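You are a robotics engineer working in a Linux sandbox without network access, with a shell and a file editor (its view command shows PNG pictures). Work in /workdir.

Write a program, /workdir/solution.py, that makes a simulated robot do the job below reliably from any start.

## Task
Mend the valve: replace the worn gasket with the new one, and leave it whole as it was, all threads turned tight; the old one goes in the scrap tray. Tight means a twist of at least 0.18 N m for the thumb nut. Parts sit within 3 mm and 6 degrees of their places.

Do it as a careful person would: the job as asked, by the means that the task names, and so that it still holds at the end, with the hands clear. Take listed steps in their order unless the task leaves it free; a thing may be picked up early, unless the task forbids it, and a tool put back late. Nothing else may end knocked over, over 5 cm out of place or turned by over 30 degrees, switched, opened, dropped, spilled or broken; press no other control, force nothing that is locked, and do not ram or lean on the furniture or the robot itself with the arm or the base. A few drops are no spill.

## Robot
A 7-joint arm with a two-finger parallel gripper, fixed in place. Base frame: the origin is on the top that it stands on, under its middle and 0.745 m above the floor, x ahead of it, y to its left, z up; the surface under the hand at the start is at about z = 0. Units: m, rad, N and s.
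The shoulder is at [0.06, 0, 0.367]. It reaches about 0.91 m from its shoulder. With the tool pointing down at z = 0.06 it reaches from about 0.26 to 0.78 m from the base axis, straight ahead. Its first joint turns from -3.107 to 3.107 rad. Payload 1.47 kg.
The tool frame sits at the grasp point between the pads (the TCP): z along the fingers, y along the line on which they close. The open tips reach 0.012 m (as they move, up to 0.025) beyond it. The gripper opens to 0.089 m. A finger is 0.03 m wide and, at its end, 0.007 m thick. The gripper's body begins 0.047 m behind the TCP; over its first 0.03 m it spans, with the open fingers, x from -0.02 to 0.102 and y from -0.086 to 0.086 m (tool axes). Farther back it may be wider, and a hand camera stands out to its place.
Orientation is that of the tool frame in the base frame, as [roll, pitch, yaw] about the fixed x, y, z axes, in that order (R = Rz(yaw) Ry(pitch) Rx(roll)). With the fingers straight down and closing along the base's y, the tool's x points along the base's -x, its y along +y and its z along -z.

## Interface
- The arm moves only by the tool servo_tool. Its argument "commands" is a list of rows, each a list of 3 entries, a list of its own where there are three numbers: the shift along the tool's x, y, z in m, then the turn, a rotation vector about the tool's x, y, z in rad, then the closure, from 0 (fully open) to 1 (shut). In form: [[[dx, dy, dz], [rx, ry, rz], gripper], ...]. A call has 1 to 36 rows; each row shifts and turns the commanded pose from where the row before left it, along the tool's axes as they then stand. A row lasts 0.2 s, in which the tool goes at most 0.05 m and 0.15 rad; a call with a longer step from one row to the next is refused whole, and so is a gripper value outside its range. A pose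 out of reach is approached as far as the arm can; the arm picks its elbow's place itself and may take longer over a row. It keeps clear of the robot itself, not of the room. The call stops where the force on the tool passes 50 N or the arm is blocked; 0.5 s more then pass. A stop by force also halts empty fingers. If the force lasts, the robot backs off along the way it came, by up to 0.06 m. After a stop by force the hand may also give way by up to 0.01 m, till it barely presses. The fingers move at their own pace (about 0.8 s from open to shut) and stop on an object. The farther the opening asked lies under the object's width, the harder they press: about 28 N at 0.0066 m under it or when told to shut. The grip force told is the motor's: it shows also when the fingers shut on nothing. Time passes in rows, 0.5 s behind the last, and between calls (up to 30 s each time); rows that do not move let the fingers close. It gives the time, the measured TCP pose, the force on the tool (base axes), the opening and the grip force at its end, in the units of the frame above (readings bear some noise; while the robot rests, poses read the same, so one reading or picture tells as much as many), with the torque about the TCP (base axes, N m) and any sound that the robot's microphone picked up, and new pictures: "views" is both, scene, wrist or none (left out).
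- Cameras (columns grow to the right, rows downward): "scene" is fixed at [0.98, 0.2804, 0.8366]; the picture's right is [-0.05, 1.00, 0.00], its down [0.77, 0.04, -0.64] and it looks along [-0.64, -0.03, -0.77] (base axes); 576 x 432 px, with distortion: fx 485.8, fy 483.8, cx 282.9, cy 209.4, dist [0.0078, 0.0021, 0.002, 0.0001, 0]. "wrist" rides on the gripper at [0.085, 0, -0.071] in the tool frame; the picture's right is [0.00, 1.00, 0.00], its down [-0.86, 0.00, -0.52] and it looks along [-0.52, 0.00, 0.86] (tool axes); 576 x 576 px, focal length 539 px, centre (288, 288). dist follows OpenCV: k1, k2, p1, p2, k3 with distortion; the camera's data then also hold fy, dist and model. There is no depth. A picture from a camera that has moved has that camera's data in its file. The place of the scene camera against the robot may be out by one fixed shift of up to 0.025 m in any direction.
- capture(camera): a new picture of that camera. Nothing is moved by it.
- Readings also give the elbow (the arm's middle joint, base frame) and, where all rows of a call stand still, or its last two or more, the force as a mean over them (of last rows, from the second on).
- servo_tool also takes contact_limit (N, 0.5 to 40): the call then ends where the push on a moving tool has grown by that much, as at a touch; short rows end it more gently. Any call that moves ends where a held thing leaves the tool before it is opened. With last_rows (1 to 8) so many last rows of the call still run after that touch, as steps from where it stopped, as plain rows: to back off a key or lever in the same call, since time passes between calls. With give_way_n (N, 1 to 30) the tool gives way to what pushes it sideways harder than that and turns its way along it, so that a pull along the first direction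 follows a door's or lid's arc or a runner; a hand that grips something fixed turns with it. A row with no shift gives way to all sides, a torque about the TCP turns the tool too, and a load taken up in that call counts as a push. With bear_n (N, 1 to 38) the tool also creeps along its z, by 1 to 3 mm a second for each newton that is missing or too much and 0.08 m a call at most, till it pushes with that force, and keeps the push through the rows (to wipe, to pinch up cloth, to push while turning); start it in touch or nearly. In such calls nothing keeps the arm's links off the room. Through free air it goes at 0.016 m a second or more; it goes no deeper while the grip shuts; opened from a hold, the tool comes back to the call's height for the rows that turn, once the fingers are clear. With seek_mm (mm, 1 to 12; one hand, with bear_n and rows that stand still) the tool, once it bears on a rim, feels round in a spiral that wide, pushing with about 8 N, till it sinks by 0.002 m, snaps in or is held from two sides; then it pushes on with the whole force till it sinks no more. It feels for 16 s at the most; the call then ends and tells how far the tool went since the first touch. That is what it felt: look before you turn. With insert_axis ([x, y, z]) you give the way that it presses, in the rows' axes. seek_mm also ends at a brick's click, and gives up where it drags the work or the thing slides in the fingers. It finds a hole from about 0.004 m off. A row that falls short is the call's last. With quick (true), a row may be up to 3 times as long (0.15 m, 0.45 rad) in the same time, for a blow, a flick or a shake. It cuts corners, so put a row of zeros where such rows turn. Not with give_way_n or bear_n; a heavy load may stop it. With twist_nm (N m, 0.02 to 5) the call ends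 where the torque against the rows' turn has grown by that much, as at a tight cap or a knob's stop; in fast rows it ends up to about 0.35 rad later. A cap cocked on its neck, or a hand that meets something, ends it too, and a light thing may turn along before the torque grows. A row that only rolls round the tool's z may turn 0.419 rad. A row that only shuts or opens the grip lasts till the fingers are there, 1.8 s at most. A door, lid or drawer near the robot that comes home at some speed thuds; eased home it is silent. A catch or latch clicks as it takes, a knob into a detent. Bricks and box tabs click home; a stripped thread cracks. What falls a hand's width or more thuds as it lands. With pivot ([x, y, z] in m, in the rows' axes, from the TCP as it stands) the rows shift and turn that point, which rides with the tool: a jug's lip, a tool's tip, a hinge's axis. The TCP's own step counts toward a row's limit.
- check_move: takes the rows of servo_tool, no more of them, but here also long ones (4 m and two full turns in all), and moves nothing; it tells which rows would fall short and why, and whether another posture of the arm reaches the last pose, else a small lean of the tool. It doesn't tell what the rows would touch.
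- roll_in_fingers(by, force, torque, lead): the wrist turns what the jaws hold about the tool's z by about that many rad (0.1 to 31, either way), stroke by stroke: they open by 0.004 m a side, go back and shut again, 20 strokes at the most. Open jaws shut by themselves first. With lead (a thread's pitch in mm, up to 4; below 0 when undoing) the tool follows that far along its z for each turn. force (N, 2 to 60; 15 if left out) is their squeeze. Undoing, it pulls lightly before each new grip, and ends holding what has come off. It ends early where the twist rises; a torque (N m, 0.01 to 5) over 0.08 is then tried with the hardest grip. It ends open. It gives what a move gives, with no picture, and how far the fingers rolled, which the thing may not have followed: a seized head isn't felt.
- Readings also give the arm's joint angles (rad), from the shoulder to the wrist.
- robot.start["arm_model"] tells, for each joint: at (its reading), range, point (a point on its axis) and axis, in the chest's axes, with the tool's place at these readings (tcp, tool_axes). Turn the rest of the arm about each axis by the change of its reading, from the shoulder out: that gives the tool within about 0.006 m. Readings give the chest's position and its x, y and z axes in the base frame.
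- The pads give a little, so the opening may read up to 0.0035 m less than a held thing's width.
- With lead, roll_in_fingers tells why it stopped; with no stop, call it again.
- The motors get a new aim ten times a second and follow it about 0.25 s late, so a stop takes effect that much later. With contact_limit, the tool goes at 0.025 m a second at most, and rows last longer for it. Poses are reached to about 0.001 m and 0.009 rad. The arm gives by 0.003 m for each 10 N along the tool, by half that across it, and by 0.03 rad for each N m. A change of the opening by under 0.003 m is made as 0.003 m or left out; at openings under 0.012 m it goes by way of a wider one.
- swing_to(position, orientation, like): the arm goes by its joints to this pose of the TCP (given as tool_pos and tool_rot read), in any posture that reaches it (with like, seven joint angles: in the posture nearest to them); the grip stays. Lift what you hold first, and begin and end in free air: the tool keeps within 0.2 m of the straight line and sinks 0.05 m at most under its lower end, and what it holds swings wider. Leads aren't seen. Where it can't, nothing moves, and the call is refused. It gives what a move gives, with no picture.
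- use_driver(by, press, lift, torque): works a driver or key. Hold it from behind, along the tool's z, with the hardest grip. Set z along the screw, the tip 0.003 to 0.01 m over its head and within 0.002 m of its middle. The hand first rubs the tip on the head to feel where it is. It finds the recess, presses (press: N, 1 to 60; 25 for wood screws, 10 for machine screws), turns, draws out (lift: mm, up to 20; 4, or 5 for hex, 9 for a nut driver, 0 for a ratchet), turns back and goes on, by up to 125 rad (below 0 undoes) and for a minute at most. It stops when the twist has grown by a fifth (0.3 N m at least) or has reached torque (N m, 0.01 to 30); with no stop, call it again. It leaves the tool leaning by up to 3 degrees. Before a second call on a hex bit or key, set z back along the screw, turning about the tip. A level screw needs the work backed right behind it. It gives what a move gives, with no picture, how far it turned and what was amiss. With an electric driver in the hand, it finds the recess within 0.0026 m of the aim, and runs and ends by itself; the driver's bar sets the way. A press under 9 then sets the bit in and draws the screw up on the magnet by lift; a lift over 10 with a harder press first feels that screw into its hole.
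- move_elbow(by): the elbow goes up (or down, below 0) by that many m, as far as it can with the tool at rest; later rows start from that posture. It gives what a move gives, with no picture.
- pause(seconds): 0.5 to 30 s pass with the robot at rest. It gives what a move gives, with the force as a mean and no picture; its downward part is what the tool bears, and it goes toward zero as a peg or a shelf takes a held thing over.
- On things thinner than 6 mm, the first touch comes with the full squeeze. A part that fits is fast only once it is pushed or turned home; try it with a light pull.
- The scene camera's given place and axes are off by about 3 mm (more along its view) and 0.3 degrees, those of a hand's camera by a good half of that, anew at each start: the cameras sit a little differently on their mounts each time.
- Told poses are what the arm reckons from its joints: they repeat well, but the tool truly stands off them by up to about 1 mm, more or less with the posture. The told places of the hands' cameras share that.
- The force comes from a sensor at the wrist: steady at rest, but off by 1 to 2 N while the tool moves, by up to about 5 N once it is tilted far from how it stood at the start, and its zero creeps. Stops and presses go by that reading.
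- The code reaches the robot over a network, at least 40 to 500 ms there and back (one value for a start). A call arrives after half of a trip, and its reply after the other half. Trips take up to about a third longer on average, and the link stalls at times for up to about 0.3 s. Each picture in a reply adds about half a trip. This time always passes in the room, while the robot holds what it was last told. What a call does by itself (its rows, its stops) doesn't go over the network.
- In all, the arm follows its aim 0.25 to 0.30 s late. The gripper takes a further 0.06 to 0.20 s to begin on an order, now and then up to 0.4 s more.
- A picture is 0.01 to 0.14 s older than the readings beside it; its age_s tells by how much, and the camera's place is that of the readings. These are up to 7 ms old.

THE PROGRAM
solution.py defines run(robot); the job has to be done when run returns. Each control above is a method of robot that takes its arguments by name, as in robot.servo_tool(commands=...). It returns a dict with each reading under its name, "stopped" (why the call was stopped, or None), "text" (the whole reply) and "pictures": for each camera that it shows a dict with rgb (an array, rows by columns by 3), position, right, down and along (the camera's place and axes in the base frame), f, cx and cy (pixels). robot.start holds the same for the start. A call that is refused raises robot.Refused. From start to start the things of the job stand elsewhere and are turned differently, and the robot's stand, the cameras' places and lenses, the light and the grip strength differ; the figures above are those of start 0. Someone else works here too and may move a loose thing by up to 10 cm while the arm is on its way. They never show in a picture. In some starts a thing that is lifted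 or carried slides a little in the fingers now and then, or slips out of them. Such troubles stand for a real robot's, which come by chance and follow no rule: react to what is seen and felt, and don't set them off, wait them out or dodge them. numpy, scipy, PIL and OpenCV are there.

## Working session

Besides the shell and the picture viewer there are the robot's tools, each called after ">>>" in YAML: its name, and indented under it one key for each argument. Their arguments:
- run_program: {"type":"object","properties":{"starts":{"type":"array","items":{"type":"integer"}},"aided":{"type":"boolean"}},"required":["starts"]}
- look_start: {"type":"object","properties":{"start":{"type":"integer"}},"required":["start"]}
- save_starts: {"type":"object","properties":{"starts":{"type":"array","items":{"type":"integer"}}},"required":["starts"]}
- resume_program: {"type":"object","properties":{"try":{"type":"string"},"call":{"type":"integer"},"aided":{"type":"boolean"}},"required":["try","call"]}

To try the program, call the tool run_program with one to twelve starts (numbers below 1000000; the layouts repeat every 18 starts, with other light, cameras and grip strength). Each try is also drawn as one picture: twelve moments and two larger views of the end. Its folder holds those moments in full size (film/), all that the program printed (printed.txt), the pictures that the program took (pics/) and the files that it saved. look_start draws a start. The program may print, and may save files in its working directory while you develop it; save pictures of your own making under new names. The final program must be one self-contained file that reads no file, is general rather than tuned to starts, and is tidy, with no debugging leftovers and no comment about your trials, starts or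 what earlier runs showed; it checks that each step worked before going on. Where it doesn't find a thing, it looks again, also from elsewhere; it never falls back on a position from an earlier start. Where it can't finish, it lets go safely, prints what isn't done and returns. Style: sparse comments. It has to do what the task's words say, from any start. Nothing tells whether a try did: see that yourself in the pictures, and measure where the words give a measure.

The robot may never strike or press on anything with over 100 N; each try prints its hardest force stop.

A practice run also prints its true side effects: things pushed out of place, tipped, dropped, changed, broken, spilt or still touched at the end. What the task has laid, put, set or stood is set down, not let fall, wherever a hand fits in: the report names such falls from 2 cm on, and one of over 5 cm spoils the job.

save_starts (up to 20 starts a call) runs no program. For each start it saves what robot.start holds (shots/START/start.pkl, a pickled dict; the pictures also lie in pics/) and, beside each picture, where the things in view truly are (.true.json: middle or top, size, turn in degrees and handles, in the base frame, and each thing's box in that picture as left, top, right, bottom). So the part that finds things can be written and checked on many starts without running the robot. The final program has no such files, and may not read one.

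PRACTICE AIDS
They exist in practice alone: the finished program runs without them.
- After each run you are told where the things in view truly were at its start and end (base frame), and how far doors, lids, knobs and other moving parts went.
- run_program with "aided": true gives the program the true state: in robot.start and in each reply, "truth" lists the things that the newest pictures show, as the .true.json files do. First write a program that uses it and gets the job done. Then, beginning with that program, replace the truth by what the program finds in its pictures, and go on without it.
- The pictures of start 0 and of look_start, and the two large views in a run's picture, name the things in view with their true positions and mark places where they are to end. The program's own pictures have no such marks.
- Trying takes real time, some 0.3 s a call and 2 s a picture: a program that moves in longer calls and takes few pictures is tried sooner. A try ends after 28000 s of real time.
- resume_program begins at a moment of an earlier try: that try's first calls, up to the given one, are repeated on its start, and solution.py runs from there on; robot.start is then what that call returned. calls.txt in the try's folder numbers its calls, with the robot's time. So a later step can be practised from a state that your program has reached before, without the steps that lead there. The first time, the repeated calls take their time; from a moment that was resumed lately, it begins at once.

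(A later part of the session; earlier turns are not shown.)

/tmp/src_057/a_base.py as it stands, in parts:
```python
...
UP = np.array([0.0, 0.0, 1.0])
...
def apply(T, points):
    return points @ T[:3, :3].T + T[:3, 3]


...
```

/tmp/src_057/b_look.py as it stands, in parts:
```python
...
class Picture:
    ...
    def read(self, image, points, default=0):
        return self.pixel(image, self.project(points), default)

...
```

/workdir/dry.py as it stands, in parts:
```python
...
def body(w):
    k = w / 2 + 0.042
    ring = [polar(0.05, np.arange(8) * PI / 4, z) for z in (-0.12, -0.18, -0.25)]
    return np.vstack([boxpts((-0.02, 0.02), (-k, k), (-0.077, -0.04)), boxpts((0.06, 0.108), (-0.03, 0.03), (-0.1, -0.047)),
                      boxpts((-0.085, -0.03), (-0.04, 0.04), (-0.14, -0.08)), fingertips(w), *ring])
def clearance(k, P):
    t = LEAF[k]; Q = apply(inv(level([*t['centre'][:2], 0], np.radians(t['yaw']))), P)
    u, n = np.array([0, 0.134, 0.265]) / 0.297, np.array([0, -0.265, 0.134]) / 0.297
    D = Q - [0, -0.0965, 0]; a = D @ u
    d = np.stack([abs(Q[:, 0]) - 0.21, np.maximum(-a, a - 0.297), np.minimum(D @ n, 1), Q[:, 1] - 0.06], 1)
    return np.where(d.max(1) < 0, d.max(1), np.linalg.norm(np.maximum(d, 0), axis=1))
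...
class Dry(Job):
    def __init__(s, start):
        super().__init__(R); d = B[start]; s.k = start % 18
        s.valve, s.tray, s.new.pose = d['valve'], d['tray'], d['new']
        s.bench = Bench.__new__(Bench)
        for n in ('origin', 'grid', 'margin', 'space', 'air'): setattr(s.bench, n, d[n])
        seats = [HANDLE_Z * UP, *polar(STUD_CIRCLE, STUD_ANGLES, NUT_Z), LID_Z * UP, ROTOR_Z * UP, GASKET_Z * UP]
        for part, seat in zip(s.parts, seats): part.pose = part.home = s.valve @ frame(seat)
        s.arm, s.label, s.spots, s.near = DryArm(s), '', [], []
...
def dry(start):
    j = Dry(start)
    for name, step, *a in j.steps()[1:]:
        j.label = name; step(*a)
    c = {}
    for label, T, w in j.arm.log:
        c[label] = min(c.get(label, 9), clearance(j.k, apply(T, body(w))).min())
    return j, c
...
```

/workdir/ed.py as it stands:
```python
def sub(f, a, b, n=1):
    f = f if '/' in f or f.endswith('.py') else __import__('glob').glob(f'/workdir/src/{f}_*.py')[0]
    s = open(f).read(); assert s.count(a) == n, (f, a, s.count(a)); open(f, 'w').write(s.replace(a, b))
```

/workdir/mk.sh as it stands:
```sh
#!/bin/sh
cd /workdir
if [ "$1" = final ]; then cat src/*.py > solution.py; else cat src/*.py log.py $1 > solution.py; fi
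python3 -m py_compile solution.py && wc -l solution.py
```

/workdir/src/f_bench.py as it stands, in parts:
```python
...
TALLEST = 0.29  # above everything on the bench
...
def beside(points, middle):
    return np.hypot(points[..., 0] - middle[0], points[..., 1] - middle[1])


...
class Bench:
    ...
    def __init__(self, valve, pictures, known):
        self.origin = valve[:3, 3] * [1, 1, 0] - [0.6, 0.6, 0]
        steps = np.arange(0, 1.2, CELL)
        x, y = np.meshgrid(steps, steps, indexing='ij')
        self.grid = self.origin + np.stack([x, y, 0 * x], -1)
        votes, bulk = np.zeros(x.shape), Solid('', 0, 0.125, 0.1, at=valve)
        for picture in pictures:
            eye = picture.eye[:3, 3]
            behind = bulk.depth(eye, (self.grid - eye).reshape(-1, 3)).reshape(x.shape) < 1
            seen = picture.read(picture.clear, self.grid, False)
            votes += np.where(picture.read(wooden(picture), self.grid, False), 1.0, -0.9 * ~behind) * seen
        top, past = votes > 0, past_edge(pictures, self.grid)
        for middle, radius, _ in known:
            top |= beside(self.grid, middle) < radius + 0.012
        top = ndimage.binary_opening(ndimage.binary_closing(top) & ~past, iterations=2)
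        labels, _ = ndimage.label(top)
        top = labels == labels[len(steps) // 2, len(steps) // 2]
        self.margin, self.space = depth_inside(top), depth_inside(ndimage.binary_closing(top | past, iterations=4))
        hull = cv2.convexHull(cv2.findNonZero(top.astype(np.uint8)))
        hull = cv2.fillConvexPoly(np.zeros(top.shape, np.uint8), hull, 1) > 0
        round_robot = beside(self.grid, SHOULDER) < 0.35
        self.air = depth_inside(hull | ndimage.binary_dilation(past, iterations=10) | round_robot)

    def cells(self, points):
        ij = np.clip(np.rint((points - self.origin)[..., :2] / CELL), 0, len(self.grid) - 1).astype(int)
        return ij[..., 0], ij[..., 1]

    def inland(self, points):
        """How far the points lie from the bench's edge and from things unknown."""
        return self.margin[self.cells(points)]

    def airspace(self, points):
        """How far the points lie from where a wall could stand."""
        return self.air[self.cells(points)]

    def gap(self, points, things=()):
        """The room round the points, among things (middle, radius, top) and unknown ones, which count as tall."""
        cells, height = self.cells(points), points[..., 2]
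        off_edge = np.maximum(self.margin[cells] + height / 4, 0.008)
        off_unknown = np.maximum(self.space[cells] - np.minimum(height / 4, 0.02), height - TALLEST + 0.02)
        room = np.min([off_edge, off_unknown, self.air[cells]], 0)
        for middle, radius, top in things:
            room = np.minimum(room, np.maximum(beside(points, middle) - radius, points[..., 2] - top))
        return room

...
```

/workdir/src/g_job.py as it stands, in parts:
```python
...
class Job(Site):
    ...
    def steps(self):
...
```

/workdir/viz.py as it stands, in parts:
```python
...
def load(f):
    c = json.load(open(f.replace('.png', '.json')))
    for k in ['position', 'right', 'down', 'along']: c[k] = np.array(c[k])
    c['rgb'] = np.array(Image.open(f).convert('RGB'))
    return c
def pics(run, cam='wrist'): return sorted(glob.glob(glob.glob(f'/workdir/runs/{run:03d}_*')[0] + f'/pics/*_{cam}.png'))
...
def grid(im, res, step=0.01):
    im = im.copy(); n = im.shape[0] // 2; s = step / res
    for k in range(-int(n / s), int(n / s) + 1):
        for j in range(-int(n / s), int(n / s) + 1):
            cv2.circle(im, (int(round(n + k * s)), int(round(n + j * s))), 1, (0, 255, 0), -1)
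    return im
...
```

>>> run_program:
  starts: [86,95,88,83,96,93,89,84]
  aided: true

```text
start 86: the program ran to its end; ended at 1528 s after 602 calls; force stops 0; side effects: valve nut on the floor; picture: runs/065_start86/film.png
truly, at the start (base frame, m): new gasket middle [0.35, 0.426, 0.005], turned 151.0 degrees; valve lid middle [0.213, 0.282, 0.1], turned 45.0 degrees; thumb nut middle [0.169, 0.326, 0.095], turned 45.0 degrees; thumb nut middle [0.203, 0.199, 0.096], turned 45.0 degrees; thumb nut middle [0.296, 0.292, 0.096], turned 45.0 degrees; valve handle middle [0.223, 0.272, 0.145], turned 45.0 degrees; valve scrap top [0.435, 0.576, 0.004], turned 45.0 degrees; leaflet middle [0.026, 0.416, 0.133], turned 36.0 degrees; scrap tray middle [0.435, 0.576, 0.011], turned 45.0 degrees
truly, at the end (base frame, m): valve rotor middle [0.223, 0.273, 0.106], turned 44.0 degrees; valve lid middle [0.213, 0.282, 0.1], turned 45.0 degrees; thumb nut middle [0.523, 0.492, 0.01], turned 159.0 degrees; thumb nut middle [0.281, 0.566, 0.01], turned 52.0 degrees; valve handle middle [0.315, 0.154, 0.018], turned -27.0 degrees; worn gasket middle [0.434, 0.577, 0.009], turned -72.0 degrees; valve scrap top [0.435, 0.577, 0.004], turned 45.0 degrees
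Stopped: the thumb nut is nowhere to be seen. Not done: do up nut 1, do up nut 2, do up nut 3, press the handle on, check the result.
592 1528.0 END cpu 110 {'FIND': 11, 'UNTWIST': 4, 'CRAMPED': 7, 'slipped': 5, 'TURNOVER': 5}
leaflet moved 0.0064 ['0', '52', '0', '0', '51', '88', '175', '52', '0', '0']

start 95: the program ran to its end; ended at 1235 s after 412 calls; force stops 0; side effects: none; picture: runs/065_start95/film.png
truly, at the start (base frame, m): new gasket middle [0.383, -0.334, 0.005], turned 57.0 degrees; valve rotor middle [0.237, -0.187, 0.106], turned -45.0 degrees; valve lid middle [0.247, -0.178, 0.1], turned -45.0 degrees; thumb nut middle [0.291, -0.134, 0.095], turned -45.0 degrees; thumb nut middle [0.164, -0.168, 0.096], turned -45.0 degrees; thumb nut middle [0.257, -0.261, 0.096], turned -45.0 degrees; valve handle middle [0.237, -0.187, 0.145], turned -45.0 degrees; valve scrap top [0.541, -0.399, 0.004], turned -45.0 degrees
truly, at the end (base frame, m): 
Stopped: the thumb nut is nowhere to be seen. Not done: undo nut 2, undo nut 3, lift the lid off, lift the rotor out, put the worn gasket in the scrap tray, fit the new gasket, put the rotor back, see that the washer is on, put the lid back, do up nut 1, do up nut 2, do up nut 3, press the handle on, check the result.
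406 1235.1 END cpu 88 {'FIND': 13, 'UNTWIST': 5, 'BLOCKED': 16, 'CRAMPED': 8, 'slipped': 3, 'TURNOVER': 6}
leaflet moved 0.0 ['0', '171', '171', '88', '0', '0', '177', '178', '0', '0', '0', '0']

start 88: the program ran to its end; ended at 2220 s after 721 calls; force stops 0; side effects: valve handle on the floor; picture: runs/065_start88/film.png
truly, at the start (base frame, m): new gasket middle [0.377, 0.343, 0.005], turned -36.0 degrees; valve rotor middle [0.187, 0.308, 0.106], turned 45.0 degrees; valve lid middle [0.178, 0.317, 0.1], turned 45.0 degrees; thumb nut middle [0.134, 0.361, 0.095], turned 45.0 degrees; thumb nut middle [0.168, 0.234, 0.096], turned 45.0 degrees; thumb nut middle [0.261, 0.327, 0.096], turned 45.0 degrees; valve handle middle [0.187, 0.308, 0.145], turned 45.0 degrees; valve scrap top [0.4, 0.612, 0.004], turned 45.0 degrees
truly, at the end (base frame, m): valve rotor middle [0.187, 0.308, 0.106], turned 43.0 degrees; valve lid middle [0.177, 0.318, 0.1], turned 45.0 degrees; thumb nut middle [0.134, 0.361, 0.096], turned -54.0 degrees; thumb nut middle [0.168, 0.234, 0.096], turned 50.0 degrees; thumb nut middle [0.261, 0.327, 0.096], turned -79.0 degrees; valve handle middle [0.491, 0.23, -0.73], turned -19.0 degrees; worn gasket middle [0.399, 0.612, 0.009], turned -72.0 degrees; valve scrap top [0.4, 0.612, 0.004], turned 45.0 degrees
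Stopped: the handle is nowhere to be seen. Not done: press the handle on, check the result.
711 2220.0 END cpu 425 {'FIND': 6, 'UNTWIST': 3, 'BLOCKED': 1, 'slipped': 5}
leaflet moved 0.0 ['0', '0', '0', '0', '0']

start 83: the program ran to its end; ended at 3642 s after 1272 calls; force stops 0; side effects: none; picture: runs/065_start83/film.png
truly, at the start (base frame, m): new gasket middle [0.699, -0.102, 0.005], turned 40.0 degrees; valve rotor middle [0.5, -0.115, 0.106], turned 0.0 degrees; valve lid middle [0.5, -0.101, 0.1], turned 0.0 degrees; thumb nut middle [0.5, -0.039, 0.095], turned 0.0 degrees; thumb nut middle [0.434, -0.153, 0.096], turned 0.0 degrees; thumb nut middle [0.566, -0.153, 0.096], turned 0.0 degrees; valve handle middle [0.5, -0.115, 0.145], turned 0.0 degrees; valve scrap top [0.865, -0.05, 0.004], turned 0.0 degrees; leaflet middle [0.399, 0.108, 0.133], turned -2.0 degrees
truly, at the end (base frame, m): valve rotor middle [0.499, -0.115, 0.106], turned -1.0 degrees; valve lid middle [0.5, -0.102, 0.1], turned 0.0 degrees; thumb nut middle [0.5, -0.039, 0.096], turned 30.0 degrees; thumb nut middle [0.434, -0.153, 0.096], turned -164.0 degrees; thumb nut middle [0.566, -0.153, 0.096], turned 131.0 degrees; valve handle middle [0.499, -0.115, 0.145], turned -1.0 degrees; worn gasket middle [0.868, -0.046, 0.009], turned -60.0 degrees; valve scrap top [0.865, -0.05, 0.004], turned 0.0 degrees
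1256 3642.0 END cpu 448 {'FIND': 32, 'UNTWIST': 9, 'BLOCKED': 12, 'CRAMPED': 3, 'slipped': 8, 'TURNOVER': 28}
leaflet moved 0.015 ['180', '104', '105', '179', '179', '180', '179', '103', '179', '180', '104', '0', '51', '52', '52', '52', '52', '53', '51', '51', '51', '52', '51', '52', '51', '0', '0', '179', '99', '179', '105', '0']

start 96: the program ran to its end; ended at 2001 s after 747 calls; force stops 0; side effects: none; picture: runs/065_start96/film.png
truly, at the start (base frame, m): new gasket middle [0.204, 0.383, 0.005], turned 159.0 degrees; valve rotor middle [0.294, 0.272, 0.106], turned 45.0 degrees; valve lid middle [0.284, 0.282, 0.1], turned 45.0 degrees; thumb nut middle [0.24, 0.326, 0.095], turned 45.0 degrees; thumb nut middle [0.274, 0.199, 0.096], turned 45.0 degrees; thumb nut middle [0.367, 0.292, 0.096], turned 45.0 degrees; valve handle middle [0.294, 0.272, 0.145], turned 45.0 degrees; valve scrap top [0.506, 0.576, 0.004], turned 45.0 degrees; leaflet middle [0.02, 0.486, 0.133], turned 52.0 degrees
truly, at the end (base frame, m): valve lid middle [0.284, 0.282, 0.1], turned 45.0 degrees; thumb nut middle [0.24, 0.326, 0.096], turned 142.0 degrees; thumb nut middle [0.274, 0.199, 0.096], turned 118.0 degrees; thumb nut middle [0.367, 0.292, 0.096], turned 83.0 degrees; valve handle middle [0.294, 0.272, 0.145], turned 45.0 degrees; worn gasket middle [0.508, 0.577, 0.009], turned 147.0 degrees; valve scrap top [0.507, 0.578, 0.004], turned 44.0 degrees
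739 2000.8 END cpu 168 {'FIND': 10, 'UNTWIST': 3, 'CRAMPED': 2, 'slipped': 4, 'TURNOVER': 6}
leaflet moved 0.0 ['180', '104', '0', '0', '0', '92', '0', '180', '104', '0']

start 93: the program ran to its end; ended at 2543 s after 814 calls; force stops 0; side effects: valve handle on the floor; picture: runs/065_start93/film.png
truly, at the start (base frame, m): new gasket middle [0.386, 0.32, 0.005], turned -60.0 degrees; valve rotor middle [0.223, 0.272, 0.106], turned 45.0 degrees; valve lid middle [0.213, 0.282, 0.1], turned 45.0 degrees; thumb nut middle [0.169, 0.326, 0.095], turned 45.0 degrees; thumb nut middle [0.203, 0.199, 0.096], turned 45.0 degrees; thumb nut middle [0.296, 0.292, 0.096], turned 45.0 degrees; valve handle middle [0.223, 0.272, 0.145], turned 45.0 degrees; valve scrap top [0.435, 0.576, 0.004], turned 45.0 degrees
truly, at the end (base frame, m): valve rotor middle [0.223, 0.272, 0.106], turned 44.0 degrees; valve lid middle [0.213, 0.282, 0.1], turned 45.0 degrees; thumb nut middle [0.169, 0.326, 0.096], turned -61.0 degrees; thumb nut middle [0.203, 0.199, 0.096], turned 111.0 degrees; thumb nut middle [0.296, 0.292, 0.096], turned 62.0 degrees; worn gasket middle [0.435, 0.578, 0.009], turned 148.0 degrees; valve scrap top [0.435, 0.577, 0.004], turned 45.0 degrees
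Stopped: the handle is nowhere to be seen. Not done: press the handle on, check the result.
806 2543.0 END cpu 697 {'FIND': 6, 'UNTWIST': 4, 'CRAMPED': 2, 'slipped': 4, 'TURNOVER': 1, 'MOVED': 1}
leaflet moved 0.0 ['0', '89', '0', '0', '0']

start 89: the program ran to its end; ended at 2584 s after 940 calls; force stops 0; side effects: none; picture: runs/065_start89/film.png
truly, at the start (base frame, m): new gasket middle [0.294, 0.215, 0.005], turned -46.0 degrees; valve lid middle [0.178, 0.317, 0.1], turned 45.0 degrees; thumb nut middle [0.134, 0.361, 0.095], turned 45.0 degrees; thumb nut middle [0.168, 0.234, 0.096], turned 45.0 degrees; thumb nut middle [0.261, 0.327, 0.096], turned 45.0 degrees; valve handle middle [0.187, 0.308, 0.145], turned 45.0 degrees; valve scrap top [0.4, 0.612, 0.004], turned 45.0 degrees
truly, at the end (base frame, m): valve lid middle [0.178, 0.317, 0.1], turned 45.0 degrees; thumb nut middle [0.134, 0.361, 0.096], turned 66.0 degrees; thumb nut middle [0.168, 0.234, 0.096], turned 46.0 degrees; thumb nut middle [0.261, 0.327, 0.096], turned 58.0 degrees; valve handle middle [0.187, 0.308, 0.145], turned -135.0 degrees; worn gasket middle [0.4, 0.614, 0.009], turned -72.0 degrees; valve scrap top [0.4, 0.612, 0.004], turned 45.0 degrees
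932 2583.7 END cpu 323 {'FIND': 19, 'UNTWIST': 5, 'BLOCKED': 2, 'slipped': 4, 'TURNOVER': 13, 'MOVED': 1}
leaflet moved 0.0704 ['0', '88', '0', '0', '0', '0', '0', '14', '177', '176', '89', '0', '105', '179', '104', '103', '179', '105', '0']

start 84: the program ran to its end; ended at 1516 s after 598 calls; force stops 0; side effects: none; picture: runs/065_start84/film.png
truly, at the start (base frame, m): new gasket middle [0.362, 0.405, 0.005], turned 87.0 degrees; valve rotor middle [0.223, 0.343, 0.106], turned 45.0 degrees; valve lid middle [0.213, 0.353, 0.1], turned 45.0 degrees; thumb nut middle [0.169, 0.397, 0.095], turned 45.0 degrees; thumb nut middle [0.203, 0.269, 0.096], turned 45.0 degrees; thumb nut middle [0.296, 0.363, 0.096], turned 45.0 degrees; valve handle middle [0.223, 0.343, 0.145], turned 45.0 degrees; valve scrap top [0.435, 0.647, 0.004], turned 45.0 degrees; leaflet middle [0.004, 0.49, 0.133], turned 46.0 degrees
truly, at the end (base frame, m): new gasket middle [0.362, 0.405, 0.005], turned 87.0 degrees; valve rotor middle [0.223, 0.343, 0.106], turned 45.0 degrees; valve lid middle [0.213, 0.353, 0.1], turned 45.0 degrees; thumb nut middle [0.162, 0.436, 0.012], turned -123.0 degrees; thumb nut middle [0.203, 0.269, 0.096], turned 45.0 degrees; thumb nut middle [0.296, 0.363, 0.096], turned 45.0 degrees; valve handle middle [0.375, 0.297, 0.018], turned 40.0 degrees; valve scrap top [0.435, 0.647, 0.004], turned 45.0 degrees
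Stopped: the thumb nut could not be brought to its place. Not done: undo nut 1, undo nut 2, undo nut 3, lift the lid off, lift the rotor out, put the worn gasket in the scrap tray, fit the new gasket, put the rotor back, see that the washer is on, put the lid back, do up nut 1, do up nut 2, do up nut 3, press the handle on, check the result.
594 1515.6 END cpu 139 {'FIND': 21, 'UNTWIST': 2, 'BLOCKED': 16, 'slipped': 2, 'TURNOVER': 19}
leaflet moved 0.001 ['0', '90', '92', '87', '87', '87', '87', '87', '88', '86', '87', '87', '86', '87', '87', '88', '88', '87', '87', '88', '87']
```

```bash
cd /workdir; for s in 86 95 88 83 96 93 89 84; do echo == $s; grep -E "INJECTED|  found" runs/065_start$s/log.txt | grep -A1 INJECTED | grep -v '^--' | sed -E 's/\[[-0-9., ]*\] lean/lean/; s/found #[0-9]+ \[[^]]*\]/found/' | cut -c1-110; done
cat > heights.py <<'EOF'
__name__ = 'x'
exec(open('/workdir/dry.py').read())
rows = []
for start in sorted({s % 18: s for s in B}.values(), key=lambda s: s % 18):
    j = Dry(start); out = []
    f = j.arm.follow; rec = {}
    def follow(poses, **g):
        if j.load is not None and j.arm.holding:
            for T in poses: rec.setdefault(j.label, []).append((T @ j.load.held)[2, 3])
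        return f(poses, **g)
    j.arm.follow = follow
    for name, step, *a in j.steps()[1:]:
        j.label = name; step(*a)
    print('%2d' % (start % 18), ' '.join('%3.0f' % (1000 * max(v)) for v in rec.values()))
    rows += [z for v in rec.values() for z in v]
print('rows', len(rows), 'mean z %.3f' % np.mean(rows), 'over .2: %.3f' % np.mean(np.array(rows) > 0.2))
EOF
export OMP_NUM_THREADS=1; (SRC=/tmp/src_057 python3 heights.py > /tmp/a0.txt & python3 heights.py > /tmp/a1.txt; wait); paste /tmp/a0.txt /tmp/a1.txt
```

```text
== 86
 35  101.7 INJECTED at [312.8, 142.6, 197.7] [0.1, -0.0, 0.9]
 51  133.4   found [314.4, 153.2, 0.0] lean 0 | true [0.315, 0.154, 0.018] yaw -27.0 tilt 0 err [-0.6, -0.8, -
 87  264.2 INJECTED at [210.0, 336.8, 270.4] [-0.0, -0.1, -5.0]
 99  282.9   found [218.9, 402.1, 6.1] lean 52 | true [0.226, 0.406, 0.011] yaw -73.0 tilt 52 err [-0.7, -0.0,
523 1369.2 INJECTED at [252.5, 342.7, 270.4] [0.1, -0.1, 140.9]
== 95
 79  263.9 INJECTED at [291.2, -133.3, 147.1] [0.0, 0.0, -61.5]
 92  293.6   found [291.6, -133.1, 92.8] lean 0 | true [0.291, -0.134, 0.102] yaw 158.0 tilt 0 err [0.6, 0.9, 
110  345.6 INJECTED at [324.2, -167.7, 243.1] [-0.0, 0.0, 63.6]
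123  370.8   found [322.0, -95.6, 26.0] lean 171 | true [0.32, -0.096, 0.01] yaw -33.0 tilt 0 err [0.6, 0.8, 6
== 88
 79  245.0 INJECTED at [133.6, 361.3, 147.7] [-0.0, -0.0, 83.5]
 91  269.4   found [133.7, 361.1, 92.6] lean 0 | true [0.134, 0.361, 0.102] yaw -33.0 tilt 0 err [-0.3, 0.1, 0
118  348.3 INJECTED at [151.3, 350.2, 270.2] [0.0, 0.0, 161.4]
130  377.2   found [349.6, 359.8, 0.0] lean 0 | true [0.35, 0.36, 0.012] yaw -135.0 tilt 2 err [-0.4, -0.2, -2
398 1111.9 INJECTED at [254.9, 637.1, 297.9] [-0.2, -0.1, 14.3]
411 1130.4   found [255.8, 637.3, 0.0] lean 0 | true [0.256, 0.638, 0.01] yaw -76.0 tilt 0 err [-0.2, -0.7, -0
569 1614.2 INJECTED at [188.3, 308.4, 200.0] [0.2, -0.5, 177.6]
== 83
 40  116.7 INJECTED at [430.1, -265.3, 198.9] [-0.4, 0.0, -6.7]
 56  147.0   found [396.9, -200.8, 34.6] lean 180 | true [0.397, -0.201, 0.018] yaw -92.0 tilt 180 err [-0.3, 
453 1383.6 INJECTED at [497.5, -59.7, 270.2] [0.0, 0.1, -26.6]
465 1403.0   found [437.2, 1.2, 5.1] lean 51 | true [0.441, -0.006, 0.011] yaw 25.0 tilt 52 err [0.8, 1.4, 0.1
936 2693.6 INJECTED at [436.0, -285.8, 270.0] [-0.0, 0.0, 142.0]
949 2717.9   found [438.9, -286.0, 0.0] lean 0 | true [0.438, -0.286, 0.01] yaw 56.0 tilt 0 err [0.9, 0.0, -0.
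1082 3105.8 INJECTED at [710.7, 14.2, 269.9] [-0.2, -0.2, -58.0]
1096 3125.2   found [747.4, 114.6, 35.6] lean 179 | true [0.747, 0.115, 0.018] yaw -102.0 tilt 180 err [0.7, -
== 96
 34  100.9 INJECTED at [323.2, 571.8, 199.0] [-0.1, 0.2, -132.2]
 48  126.5   found [297.6, 467.2, 35.2] lean 180 
184  544.5 INJECTED at [299.8, 394.9, 150.6] [0.0, -0.2, -70.6]
198  565.4   found [205.2, 548.7, 0.0] lean 0 | true [0.205, 0.55, 0.011] yaw 73.0 tilt 10 err [0.2, -1.3, -1.
457 1234.0 INJECTED at [349.7, 446.7, 150.6] [0.1, 0.1, -21.5]
469 1256.5   found [465.5, 361.4, 12.7] lean 92 | true [0.463, 0.352, 0.012] yaw 163.0 tilt 90 err [-0.3, 0.3,
634 1698.8 INJECTED at [295.6, 281.9, 198.3] [-0.1, -0.7, -121.3]
646 1721.3   found [381.5, 526.5, 36.5] lean 180 | true [0.382, 0.527, 0.018] yaw -116.0 tilt 180 err [-0.4, -
== 93
 74  207.7 INJECTED at [168.3, 326.3, 146.5] [-0.0, -0.0, 139.1]
 88  231.6   found [168.5, 326.2, 91.3] lean 0 | true [0.169, 0.326, 0.102] yaw -139.0 tilt 0 err [-0.5, 0.2, 
103  265.9 INJECTED at [197.1, 381.0, 269.9] [-0.1, -0.0, 119.3]
116  291.0   found [192.8, 376.6, 13.1] lean 89 | true [0.197, 0.384, 0.012] yaw 155.0 tilt 90 err [-0.2, 1.2,
386  995.3 INJECTED at [168.5, 326.6, 155.3] [0.2, -0.1, 22.0]
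400 1017.9   found [168.9, 326.3, 92.1] lean 0 | true [0.169, 0.326, 0.102] yaw -59.0 tilt 0 err [-0.1, 0.3, -
557 1476.6 INJECTED at [372.6, 213.1, 198.5] [0.1, -0.2, 133.4]
== 89
 36  105.3 INJECTED at [287.3, 517.6, 243.2] [-0.0, -0.8, -114.1]
 49  120.3   found [285.8, 518.3, 0.0] lean 0 | true [0.286, 0.519, 0.018] yaw 60.0 tilt 0 err [-0.2, -0.7, -0
 85  242.0 INJECTED at [221.3, 346.7, 270.2] [-0.0, 0.1, -34.7]
 97  267.8   found [365.3, 475.0, 11.5] lean 88 | true [0.372, 0.482, 0.012] yaw -46.0 tilt 90 err [0.2, -0.4,
372  977.6 INJECTED at [244.3, 601.0, 324.1] [-0.0, 0.0, -158.7]
385  993.3   found [118.5, 586.2, 0.0] lean 0 | true [0.118, 0.587, 0.012] yaw 43.0 tilt 170 err [0.5, -0.8, -
680 1830.3 INJECTED at [199.1, 333.4, 243.1] [0.2, 0.2, -43.3]
694 1854.4   found [287.8, 527.7, 16.8] lean 105 | true [0.274, 0.537, 0.015] yaw -123.0 tilt 106 err [-0.4, -
== 84
 37   99.0 INJECTED at [382.5, 293.1, 198.2] [0.1, -0.5, -156.3]
 53  126.3   found [375.8, 296.7, 0.0] lean 0 | true [0.375, 0.297, 0.018] yaw 40.0 tilt 0 err [0.8, -0.3, -0.
 91  255.6 INJECTED at [215.6, 360.8, 243.5] [-0.0, 0.1, -78.7]
103  273.1   found [154.2, 441.6, 13.3] lean 90 | true [0.162, 0.436, 0.012] yaw -123.0 tilt 90 err [0.1, 0.4,
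 0 166 166 116 116 166 116 116 116 116 166 166 116 116 166	 0 166 209 209 116 166 116 116 116 116 166 209 209 116 166
 1 166 166 116 116 166 116 116 116 116 166 166 116 116 166	 1 166 166 159 116 166 116 116 116 116 166 166 159 116 166
 2 166 116 166 116 166 116 116 116 116 166 116 166 116 166	 2 166 116 157 116 166 116 116 116 116 166 116 157 116 166
 3 166 116 120 116 166 116 116 116 116 166 116 120 116 166	 3 166 116 159 116 166 116 223 116 116 166 116 159 116 166
 4 166 157 166 116 166 116 116 116 116 166 157 166 116 166	 4 166 157 166 116 166 116 116 116 116 166 157 166 116 166
 5 166 116 166 116 166 116 116 116 116 166 116 166 116 166	 5 166 116 166 116 166 116 116 116 116 166 116 166 116 166
 6 166 116 120 116 166 116 116 116 116 166 116 120 116 166	 6 166 116 120 116 166 116 116 116 116 166 116 120 116 166
 7 165 116 116 116 166 116 116 116 116 166 116 116 116 165	 7 165 120 116 116 166 116 116 116 116 166 120 116 116 165
 8 166 116 166 120 166 116 116 116 116 166 116 166 123 166	 8 166 116 120 116 166 116 116 116 116 166 116 120 116 166
 9 166 116 159 116 166 116 116 116 116 166 116 159 116 166	 9 166 116 159 116 290 116 116 116 116 290 116 159 116 166
10 166 116 116 116 166 116 116 116 116 166 116 116 116 166	10 166 209 116 116 166 116 116 116 116 166 209 116 116 166
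11 166 166 116 116 166 116 116 116 116 166 166 116 116 166	11 166 236 209 116 166 116 116 116 116 166 236 209 116 166
12 166 209 116 116 166 116 116 116 116 166 209 116 116 166	12 166 209 129 116 166 116 116 116 116 166 209 129 116 166
13 166 166 116 116 166 116 116 116 116 166 166 116 116 166	13 166 166 116 116 166 116 116 116 116 166 166 116 116 166
14 166 120 116 116 166 116 116 116 116 166 120 116 116 166	14 166 236 159 209 166 116 116 116 116 166 236 159 209 166
15 165 116 116 116 166 116 116 116 116 166 116 116 116 165	15 165 209 116 116 166 116 116 116 116 166 209 116 116 165
16 166 116 166 116 166 116 116 116 116 166 116 166 116 166	16 166 209 236 176 166 116 116 116 116 166 209 236 176 166
17 166 131 166 116 166 116 116 116 116 166 131 166 116 166	17 210 236 236 176 166 116 116 116 116 166 236 236 176 210
rows 9899 mean z 0.101 over .2: 0.003	rows 10408 mean z 0.109 over .2: 0.067
```

```bash
cd /workdir && cat > /tmp/fix3.py <<'EOF'
import sys; sys.path.append('/workdir')
from ed import sub
sub('f', '''        off_unknown = np.maximum(self.space[cells] - np.minimum(height / 4, 0.02), height - TALLEST + 0.02)
        room = np.min([off_edge, off_unknown, self.air[cells]], 0)
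''', '''        outward = points - self.grid[len(self.grid) // 2, len(self.grid) // 2]
        foot = points - outward * (LEAN * height / np.maximum(beside(outward, (0, 0)), 0.1))[..., None]
        space = np.maximum(self.space[cells], self.space[self.cells(foot)]) - np.minimum(height / 4, PAD)
        room = np.min([off_edge, np.maximum(space, height - TALLEST + 0.02), self.air[cells]], 0)
''')
sub('f', "CELL = 0.005\n", "CELL = 0.005\nLEAN, PAD, THR = eval(__import__('os').environ.get('P', '0.4,0.02,0'))\n")
sub('g', "self.bench.gap(points + height * UP) < 0", "self.bench.gap(points + height * UP) < THR")
EOF
python3 /tmp/fix3.py
cat > both.py <<'EOF'
__name__ = 'x'
exec(open('/workdir/dry.py').read())
rows, out, worst = [], [], []
for start in sorted({s % 18: s for s in B}.values(), key=lambda s: s % 18) + [68, 70, 113, 75]:
    j = Dry(start); f = j.arm.follow; rec = {}
    def follow(poses, **g):
        if j.load is not None and j.arm.holding:
            for T in poses: rec.setdefault(j.label, []).append((T @ j.load.held)[2, 3])
        return f(poses, **g)
    j.arm.follow = follow
    for name, step, *a in j.steps()[1:]:
        j.label = name; step(*a)
    c = {}
    for label, T, w in j.arm.log: c[label] = min(c.get(label, 9), clearance(j.k, apply(T, body(w))).min())
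    w = min(c, key=c.get); worst.append(c[w])
    print('%2d' % (start % 18), ' '.join('%3.0f' % (1000 * max(v)) for v in list(rec.values())[:8]), '%4.0f' % (1000 * c[w]), w[:12].ljust(12), '|')
    rows += [z for v in rec.values() for z in v]
print('rows', len(rows), 'mean z %.3f' % np.mean(rows), 'over .2: %.3f' % np.mean(np.array(rows) > 0.2), 'min %.3f' % min(worst))
EOF
export OMP_NUM_THREADS=1; (P=0.4,0.02,0 python3 both.py > /tmp/a0.txt & P=0.5,0.02,-0.005 python3 both.py > /tmp/a1.txt; wait); paste /tmp/a0.txt /tmp/a1.txt
```

```text
 0 166 166 116 116 166 116 116 116   55 put the lid  |	 0 166 166 116 116 166 116 116 116   55 put the lid  |
 1 166 166 116 116 166 116 116 116   45 lift the lid |	 1 166 166 116 116 166 116 116 116   45 lift the lid |
 2 166 116 166 116 166 116 116 116   51 undo nut 2   |	 2 166 116 166 116 166 116 116 116   51 undo nut 2   |
 3 166 116 166 116 166 116 116 116   21 undo nut 3   |	 3 166 116 166 116 166 116 116 116   21 undo nut 3   |
 4 166 157 166 116 166 116 116 116   62 put the lid  |	 4 166 157 166 116 166 116 116 116   62 put the lid  |
 5 166 116 166 116 166 116 116 116   21 undo nut 3   |	 5 166 116 166 116 166 116 116 116   21 undo nut 3   |
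 6 166 116 120 116 166 116 116 116    7 fit the new  |	 6 166 116 120 116 166 116 116 116    7 fit the new  |
 7 165 116 116 116 166 116 116 116   57 undo nut 1   |	 7 165 116 116 116 166 116 116 116   58 undo nut 1   |
 8 166 116 166 116 166 116 116 116   38 undo nut 2   |	 8 166 116 166 116 166 116 116 116   25 pull the han |
 9 166 116 159 116 166 116 116 116   59 undo nut 1   |	 9 166 116 159 116 166 116 116 116   59 undo nut 1   |
10 166 116 116 116 166 116 116 116   72 put the lid  |	10 166 116 116 116 166 116 116 116   45 do up nut 1  |
11 166 166 116 120 166 116 116 116   21 fit the new  |	11 166 166 116 120 166 116 116 116   21 fit the new  |
12 166 166 166 116 166 116 116 116   31 undo nut 3   |	12 166 166 166 116 166 116 116 116   29 undo nut 3   |
13 166 166 116 116 166 116 116 116   69 lift the lid |	13 166 166 116 116 166 116 116 116   69 lift the lid |
14 166 120 166 176 166 116 116 116   19 undo nut 3   |	14 166 120 166 116 166 116 116 116   28 lift the lid |
15 165 209 116 116 166 116 116 116   49 do up nut 1  |	15 165 116 116 116 166 116 116 116   21 do up nut 1  |
16 166 166 166 209 166 116 116 116   19 lift the lid |	16 166 209 116 116 166 116 116 116   19 lift the lid |
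17 166 131 166 116 166 116 116 116   28 undo nut 3   |	17 166 131 166 116 166 116 116 116   28 undo nut 3   |
14 166 120 236 116 166 116 116 116   19 lift the lid |	14 166 120 166 116 166 116 116 116   19 lift the lid |
16 166 166 236 116 166 116 116 116   19 undo nut 3   |	16 166 166 166 116 166 116 116 116   19 undo nut 3   |
 5 166 116 166 116 166 116 116 116   21 undo nut 3   |	 5 166 116 166 116 166 116 116 116   30 do up nut 2  |
 3 166 116 166 116 166 116 116 116   21 undo nut 3   |	 3 166 116 166 116 166 116 116 116   21 undo nut 3   |
rows 12360 mean z 0.104 over .2: 0.018 min 0.007	rows 12210 mean z 0.102 over .2: 0.003 min 0.007
```

```bash
cd /workdir && cat > /tmp/fix4.py <<'EOF'
import sys, re; sys.path.append('/workdir')
from ed import sub
sub('f', "LEAN, PAD, THR = eval(__import__('os').environ.get('P', '0.4,0.02,0'))\n", "")
sub('g', "< THR", "< -0.005")
s = open('/workdir/src/f_bench.py').read()
a, b = s.index('    def gap('), s.index('        for middle, radius, top in things:\n            room')
s = s[:a] + '''    def clear_of_unknown(self, points):
        """The room to things unknown, which count as tall and as leaning away from the valve like a propped board."""
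        height, outward = points[..., 2], points - self.centre
        foot = points - outward * (0.5 * height / np.maximum(beside(points, self.centre), 0.1))[..., None]
        space = np.maximum(self.space[self.cells(points)], self.space[self.cells(foot)])
        return np.maximum(space - np.minimum(height / 4, 0.02), height - TALLEST + 0.02)

    def gap(self, points, things=()):
        """The room round the points, of which a little is left past the edge; things are (middle, radius, top)."""
        off_edge = np.maximum(self.inland(points) + points[..., 2] / 4, 0.008)
        room = np.min([off_edge, self.clear_of_unknown(points), self.airspace(points)], 0)
''' + s[b:]
open('/workdir/src/f_bench.py', 'w').write(s)
sub('f', "        self.origin = valve[:3, 3] * [1, 1, 0] - [0.6, 0.6, 0]\n", "        self.centre = valve[:3, 3] * [1, 1, 0]\n        self.origin = self.centre - [0.6, 0.6, 0]\n")
for f in 'dry.py', 'sim.py':
    sub('/workdir/' + f, "setattr(s.bench, n, d[n])\n", "setattr(s.bench, n, d[n])\n        s.bench.centre = s.valve[:3, 3] * [1, 1, 0]\n")
EOF
python3 /tmp/fix4.py; export OMP_NUM_THREADS=1; python3 dry.py look > /tmp/a1.txt &
echo == 84; awk '$1>=103 && $1<=175' runs/065_start84/log.txt | grep -vE "  at \[|recheck|make_out|examined" | cut -c1-175 | head -44
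echo == 89; python3 - <<'EOF'
import pickle, numpy as np
for s in 89, 83, 86:
    P = pickle.load(open(f'/workdir/runs/065_start{s}/pics.pkl','rb')); last=None
    for p in P:
        for t in p.get('truth') or []:
            if t['name']=='leaflet' and (t['centre'],t['yaw'])!=last: last=(t['centre'],t['yaw']); print(s, p['n'], last, t['tilt'])
EOF
wait; cat /tmp/a1.txt
```

```text
== 84
103  273.1   found #27 [0.0, 0.0] [154.2, 441.6, 13.3] [25.5, 51.3, -6.6] lean 90 | true [0.162, 0.436, 0.012] yaw -123.0 tilt 90 err [0.1, 0.4, 1.4] dyaw 0.0
106  280.3 TURNOVER thumb nut
107  280.3   reach thumb nut [ 1.31  0.44  0.04 -1.88  0.   -0.17 -0.  ] awk 4.60
110  300.5     servo_tool {'contact_limit': 15} z 0.1128 F [0.9, 0.4, 0.8] T 0.04 w 0.0381 [] stopped in row 4: touch; cp now lies on the row's line, as far along as the tool 
110  300.5 RAISE BLOCKED the arm was stopped on its way
112  302.9 FIND thumb nut
115  311.3   EXAMINE thumb nut [154.4, 441.4, 12.7] [25.5, 51.3, -4.3] lean 91 | true [0.162, 0.436, 0.012] yaw -123.0 tilt 90 err [0.5, 0.6, 0.6] dyaw 0.0
123  326.7   found #33 [0.63] [176.4, 427.5, 16.3] [-41.7, -39.3, 14.0] lean 92 | true [0.162, 0.436, 0.012] yaw -123.0 tilt 90 err [6.4, -3.4, 3.9] dyaw 0.0
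128  337.1 TURNOVER thumb nut
129  337.1   reach thumb nut [ 1.31  0.44  0.04  1.26  0.    0.49 -0.  ] awk 4.23
134  364.4     servo_tool {'contact_limit': 15} z 0.1143 F [0.5, 0.2, 0.4] T 0.05 w 0.0381 [] stopped in row 14: touch; cp now lies on the row's line, as far along as the tool
134  364.4 RAISE BLOCKED the arm was stopped on its way
136  366.8 FIND thumb nut
139  373.4   EXAMINE thumb nut [176.4, 428.3, 16.8] [-41.7, -39.3, 13.4] lean 91 | true [0.162, 0.436, 0.012] yaw -123.0 tilt 90 err [6.5, -2.5, 4.6] dyaw 0.0
147  388.6   found #40 [0.46] [154.5, 442.0, 16.6] [53.0, -21.6, 79.1] lean 87 | true [0.162, 0.436, 0.012] yaw -123.0 tilt 90 err [0.4, 0.8, 5.0] dyaw 0.0
152  399.0 TURNOVER thumb nut
153  399.0   reach thumb nut [ 1.33  0.45  0.04 -1.92 -0.26 -0.3   0.04] awk 4.60
159  426.3   see thumb nut #47 [0.51] shift 1.8 [155.8, 440.8, 16.3] [53.0, -21.6, 79.4] | true [0.162, 0.436, 0.012] yaw -123.0 tilt 90 err [1.8, -0.4, 4.7] dyaw 0.0
161  429.0   see thumb nut #48 [0.44] shift 1.1 [156.4, 439.8, 16.0] [53.0, -21.6, 79.8] | true [0.162, 0.436, 0.012] yaw -123.0 tilt 90 err [2.4, -1.3, 4.5] dyaw 0.0
162  430.8     servo_tool {'contact_limit': 5} z 0.0675 F [0.9, -0.1, 0.4] T 0.02 w 0.0376 [] stopped in row 5: touch; cp now lies on the row's line, as far along as the tool 
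163  432.9     servo_tool {'contact_limit': 8} z 0.0656 F [1.1, 2.7, 1.2] T 0.04 w 0.0372 [] stopped in row 7: touch; cp now lies on the row's line, as far along as the tool g
163  432.9 RAISE BLOCKED the fingers would not go round the thumb nut
165  435.3 FIND thumb nut
168  444.5   EXAMINE thumb nut [154.9, 442.1, 16.3] [53.1, -21.6, 79.6] lean 89 | true [0.162, 0.436, 0.012] yaw -123.0 tilt 90 err [0.9, 1.0, 4.5] dyaw 0.0
== 89
89 5 ([-0.03, 0.428, 0.133], 43.0) 0
89 392 ([-0.031, 0.43, 0.133], 44.0) 0
89 410 ([-0.032, 0.431, 0.133], 44.0) 0
89 430 ([-0.086, 0.455, 0.133], 55.0) 0
89 434 ([-0.095, 0.455, 0.133], 56.0) 0
83 1 ([0.399, 0.108, 0.133], -2.0) 0
83 458 ([0.399, 0.109, 0.133], -2.0) 0
83 706 ([0.399, 0.11, 0.133], -2.0) 0
83 1107 ([0.399, 0.116, 0.133], -1.0) 0
83 1110 ([0.4, 0.123, 0.133], 0.0) 0
86 1 ([0.026, 0.416, 0.133], 36.0) 0
86 271 ([0.023, 0.413, 0.133], 36.0) 0
86 304 ([0.021, 0.412, 0.133], 36.0) 0
3 75 0.021 undo nut 2 look | path 19.3 strain 0.96 room 0.004 []
3 93 0.021 undo nut 2 look | path 19.4 strain 0.96 room 0.004 []
5 221 0.021 undo nut 2 look | path 20.0 strain 1.51 room 0.009 []
6 78 0.006 fit the new gasket | path 16.8 strain 0.54 room 0.021 ['fit the new gasket']
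6 96 0.007 fit the new gasket | path 16.8 strain 0.54 room 0.022 ['fit the new gasket']
11 83 0.022 fit the new gasket | path 16.8 strain 0.55 room 0.022 []
11 101 0.021 fit the new gasket | path 16.8 strain 0.55 room 0.022 []
14 68 0.019 undo nut 3 look | path 18.6 strain 0.96 room 0.015 []
15 87 0.020 do up nut 1 | path 16.5 strain 0.39 room 0.026 []
15 105 0.021 do up nut 1 | path 16.5 strain 0.38 room 0.026 []
16 70 0.023 undo nut 2 look | path 19.0 strain 0.83 room 0.008 []
16 88 0.022 undo nut 3 look | path 18.9 strain 0.86 room 0.008 []
worst [0.006 0.007 0.019 0.02  0.021 0.021 0.021 0.021 0.021 0.022 0.022 0.023] median 0.033 near looks 0.9625
```

```bash
cd /workdir && ./mk.sh x.py && rm -rf /tmp/src_066 && cp -r src /tmp/src_066
```

```text
1776 solution.py
```

>>> run_program:
  starts: [86,95,88,93,89,84]
  aided: true

```text
start 86: the program ran to its end; ended at 2640 s after 1022 calls; force stops 0; side effects: none; picture: runs/066_start86/film.png
truly, at the start (base frame, m): new gasket middle [0.35, 0.426, 0.005], turned 151.0 degrees; valve lid middle [0.213, 0.282, 0.1], turned 45.0 degrees; thumb nut middle [0.169, 0.326, 0.095], turned 45.0 degrees; thumb nut middle [0.203, 0.199, 0.096], turned 45.0 degrees; thumb nut middle [0.296, 0.292, 0.096], turned 45.0 degrees; valve handle middle [0.223, 0.272, 0.145], turned 45.0 degrees; valve scrap top [0.435, 0.576, 0.004], turned 45.0 degrees; leaflet middle [0.026, 0.416, 0.133], turned 36.0 degrees; scrap tray middle [0.435, 0.576, 0.011], turned 45.0 degrees
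truly, at the end (base frame, m): valve lid middle [0.213, 0.283, 0.1], turned 45.0 degrees; thumb nut middle [0.169, 0.326, 0.096], turned -35.0 degrees; thumb nut middle [0.203, 0.199, 0.096], turned 64.0 degrees; thumb nut middle [0.296, 0.292, 0.096], turned 86.0 degrees; valve handle middle [0.223, 0.272, 0.145], turned -135.0 degrees; worn gasket middle [0.434, 0.579, 0.009], turned 148.0 degrees; valve scrap top [0.435, 0.577, 0.004], turned 45.0 degrees; leaflet middle [0.022, 0.415, 0.133], turned 36.0 degrees
1014 2640.3 END cpu 176 {'FIND': 21, 'UNTWIST': 3, 'BLOCKED': 12, 'slipped': 4, 'TURNOVER': 17}
leaflet moved 0.0041 ['0', '51', '51', '51', '51', '51', '51', '52', '52', '51', '51', '51', '51', '51', '0', '178', '89', '0', '180', '105', '0']

start 95: the program ran to its end; ended at 3044 s after 978 calls; force stops 0; side effects: none; picture: runs/066_start95/film.png
truly, at the start (base frame, m): new gasket middle [0.383, -0.334, 0.005], turned 57.0 degrees; valve rotor middle [0.237, -0.187, 0.106], turned -45.0 degrees; valve lid middle [0.247, -0.178, 0.1], turned -45.0 degrees; thumb nut middle [0.291, -0.134, 0.095], turned -45.0 degrees; thumb nut middle [0.164, -0.168, 0.096], turned -45.0 degrees; thumb nut middle [0.257, -0.261, 0.096], turned -45.0 degrees; valve handle middle [0.237, -0.187, 0.145], turned -45.0 degrees; valve scrap top [0.541, -0.399, 0.004], turned -45.0 degrees
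truly, at the end (base frame, m): valve rotor middle [0.237, -0.188, 0.106], turned -45.0 degrees; valve lid middle [0.247, -0.178, 0.1], turned -45.0 degrees; thumb nut middle [0.291, -0.134, 0.096], turned 54.0 degrees; thumb nut middle [0.164, -0.168, 0.096], turned 41.0 degrees; thumb nut middle [0.257, -0.261, 0.096], turned 3.0 degrees; valve handle middle [0.237, -0.188, 0.145], turned -45.0 degrees; worn gasket middle [0.544, -0.398, 0.009], turned 48.0 degrees; valve scrap top [0.541, -0.4, 0.004], turned -45.0 degrees
966 3043.4 END cpu 205 {'FIND': 17, 'UNTWIST': 9, 'CRAMPED': 1, 'slipped': 6, 'TURNOVER': 11, 'MOVED': 1}
leaflet moved 0.003 ['177', '177', '0', '0', '31', '92', '104', '0', '180', '104', '0', '180', '104', '104', '104', '105', '0']

start 88: the program ran to its end; ended at 593 s after 215 calls; force stops 0; side effects: valve nut on the floor; picture: runs/066_start88/film.png
truly, at the start (base frame, m): new gasket middle [0.377, 0.343, 0.005], turned -36.0 degrees; valve rotor middle [0.187, 0.308, 0.106], turned 45.0 degrees; valve lid middle [0.178, 0.317, 0.1], turned 45.0 degrees; thumb nut middle [0.134, 0.361, 0.095], turned 45.0 degrees; thumb nut middle [0.168, 0.234, 0.096], turned 45.0 degrees; thumb nut middle [0.261, 0.327, 0.096], turned 45.0 degrees; valve handle middle [0.187, 0.308, 0.145], turned 45.0 degrees; valve scrap top [0.4, 0.612, 0.004], turned 45.0 degrees
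truly, at the end (base frame, m): new gasket middle [0.377, 0.343, 0.005], turned -36.0 degrees; valve rotor middle [0.187, 0.308, 0.106], turned 45.0 degrees; valve lid middle [0.178, 0.317, 0.1], turned 45.0 degrees; thumb nut middle [0.281, 0.177, 0.01], turned 61.0 degrees; thumb nut middle [0.932, -0.38, -0.733], turned -90.0 degrees; thumb nut middle [0.261, 0.327, 0.096], turned 45.0 degrees; valve handle middle [0.338, 0.238, 0.018], turned 20.0 degrees; valve scrap top [0.4, 0.612, 0.004], turned 45.0 degrees
Stopped: the thumb nut is nowhere to be seen. Not done: undo nut 2, undo nut 3, lift the lid off, lift the rotor out, put the worn gasket in the scrap tray, fit the new gasket, put the rotor back, see that the washer is on, put the lid back, do up nut 1, do up nut 2, do up nut 3, press the handle on, check the result.
211  592.8 END cpu 20 {'FIND': 2, 'UNTWIST': 1, 'slipped': 2}
leaflet moved 0.0 ['0']

start 93: the program ran to its end; ended at 1685 s after 669 calls; force stops 0; side effects: none; picture: runs/066_start93/film.png
truly, at the start (base frame, m): new gasket middle [0.386, 0.32, 0.005], turned -60.0 degrees; valve rotor middle [0.223, 0.272, 0.106], turned 45.0 degrees; valve lid middle [0.213, 0.282, 0.1], turned 45.0 degrees; thumb nut middle [0.169, 0.326, 0.095], turned 45.0 degrees; thumb nut middle [0.203, 0.199, 0.096], turned 45.0 degrees; thumb nut middle [0.296, 0.292, 0.096], turned 45.0 degrees; valve handle middle [0.223, 0.272, 0.145], turned 45.0 degrees; valve scrap top [0.435, 0.576, 0.004], turned 45.0 degrees
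truly, at the end (base frame, m): valve rotor middle [0.223, 0.273, 0.106], turned 45.0 degrees; valve lid middle [0.213, 0.282, 0.1], turned 45.0 degrees; thumb nut middle [0.169, 0.326, 0.096], turned -77.0 degrees; thumb nut middle [0.203, 0.199, 0.096], turned -6.0 degrees; thumb nut middle [0.296, 0.292, 0.096], turned 45.0 degrees; valve handle middle [0.223, 0.273, 0.145], turned 45.0 degrees; worn gasket middle [0.439, 0.581, 0.009], turned 142.0 degrees; valve scrap top [0.438, 0.58, 0.004], turned 44.0 degrees
661 1685.4 END cpu 63 {'FIND': 7, 'UNTWIST': 4, 'CRAMPED': 2, 'slipped': 4, 'TURNOVER': 3}
leaflet moved 0.0 ['0', '93', '88', '0', '53', '0', '0']

start 89: the program ran to its end; ended at 1845 s after 704 calls; force stops 0; side effects: none; picture: runs/066_start89/film.png
truly, at the start (base frame, m): new gasket middle [0.294, 0.215, 0.005], turned -46.0 degrees; valve lid middle [0.178, 0.317, 0.1], turned 45.0 degrees; thumb nut middle [0.134, 0.361, 0.095], turned 45.0 degrees; thumb nut middle [0.168, 0.234, 0.096], turned 45.0 degrees; thumb nut middle [0.261, 0.327, 0.096], turned 45.0 degrees; valve handle middle [0.187, 0.308, 0.145], turned 45.0 degrees; valve scrap top [0.4, 0.612, 0.004], turned 45.0 degrees
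truly, at the end (base frame, m): valve lid middle [0.178, 0.318, 0.1], turned 45.0 degrees; thumb nut middle [0.134, 0.361, 0.096], turned 155.0 degrees; thumb nut middle [0.168, 0.234, 0.096], turned 155.0 degrees; thumb nut middle [0.261, 0.327, 0.096], turned -125.0 degrees; valve handle middle [0.188, 0.307, 0.145], turned -135.0 degrees; worn gasket middle [0.399, 0.611, 0.009], turned 148.0 degrees; valve scrap top [0.4, 0.612, 0.004], turned 45.0 degrees; leaflet middle [-0.03, 0.428, 0.133], turned 43.0 degrees
696 1845.2 END cpu 108 {'FIND': 9, 'UNTWIST': 5, 'CRAMPED': 1, 'slipped': 4, 'TURNOVER': 5}
leaflet moved 0.0 ['180', '104', '0', '176', '89', '0', '51', '0', '0']

start 84: the program ran to its end; ended at 2505 s after 1018 calls; force stops 0; side effects: none; picture: runs/066_start84/film.png
truly, at the start (base frame, m): new gasket middle [0.362, 0.405, 0.005], turned 87.0 degrees; valve rotor middle [0.223, 0.343, 0.106], turned 45.0 degrees; valve lid middle [0.213, 0.353, 0.1], turned 45.0 degrees; thumb nut middle [0.169, 0.397, 0.095], turned 45.0 degrees; thumb nut middle [0.203, 0.269, 0.096], turned 45.0 degrees; thumb nut middle [0.296, 0.363, 0.096], turned 45.0 degrees; valve handle middle [0.223, 0.343, 0.145], turned 45.0 degrees; valve scrap top [0.435, 0.647, 0.004], turned 45.0 degrees; leaflet middle [0.004, 0.49, 0.133], turned 46.0 degrees
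truly, at the end (base frame, m): valve lid middle [0.214, 0.352, 0.1], turned 45.0 degrees; thumb nut middle [0.169, 0.397, 0.096], turned -38.0 degrees; thumb nut middle [0.203, 0.269, 0.096], turned 124.0 degrees; thumb nut middle [0.296, 0.363, 0.096], turned 47.0 degrees; valve handle middle [0.223, 0.342, 0.145], turned 45.0 degrees; worn gasket middle [0.434, 0.649, 0.009], turned 148.0 degrees; valve scrap top [0.435, 0.648, 0.004], turned 45.0 degrees; leaflet middle [-0.002, 0.492, 0.133], turned 47.0 degrees
1008 2505.1 END cpu 199 {'FIND': 20, 'UNTWIST': 2, 'BLOCKED': 6, 'slipped': 5, 'TURNOVER': 11}
leaflet moved 0.0063 ['100', '0', '155', '155', '173', '175', '0', '0', '174', '0', '0', '0', '0', '0', '176', '91', '0', '179', '105', '0']
```

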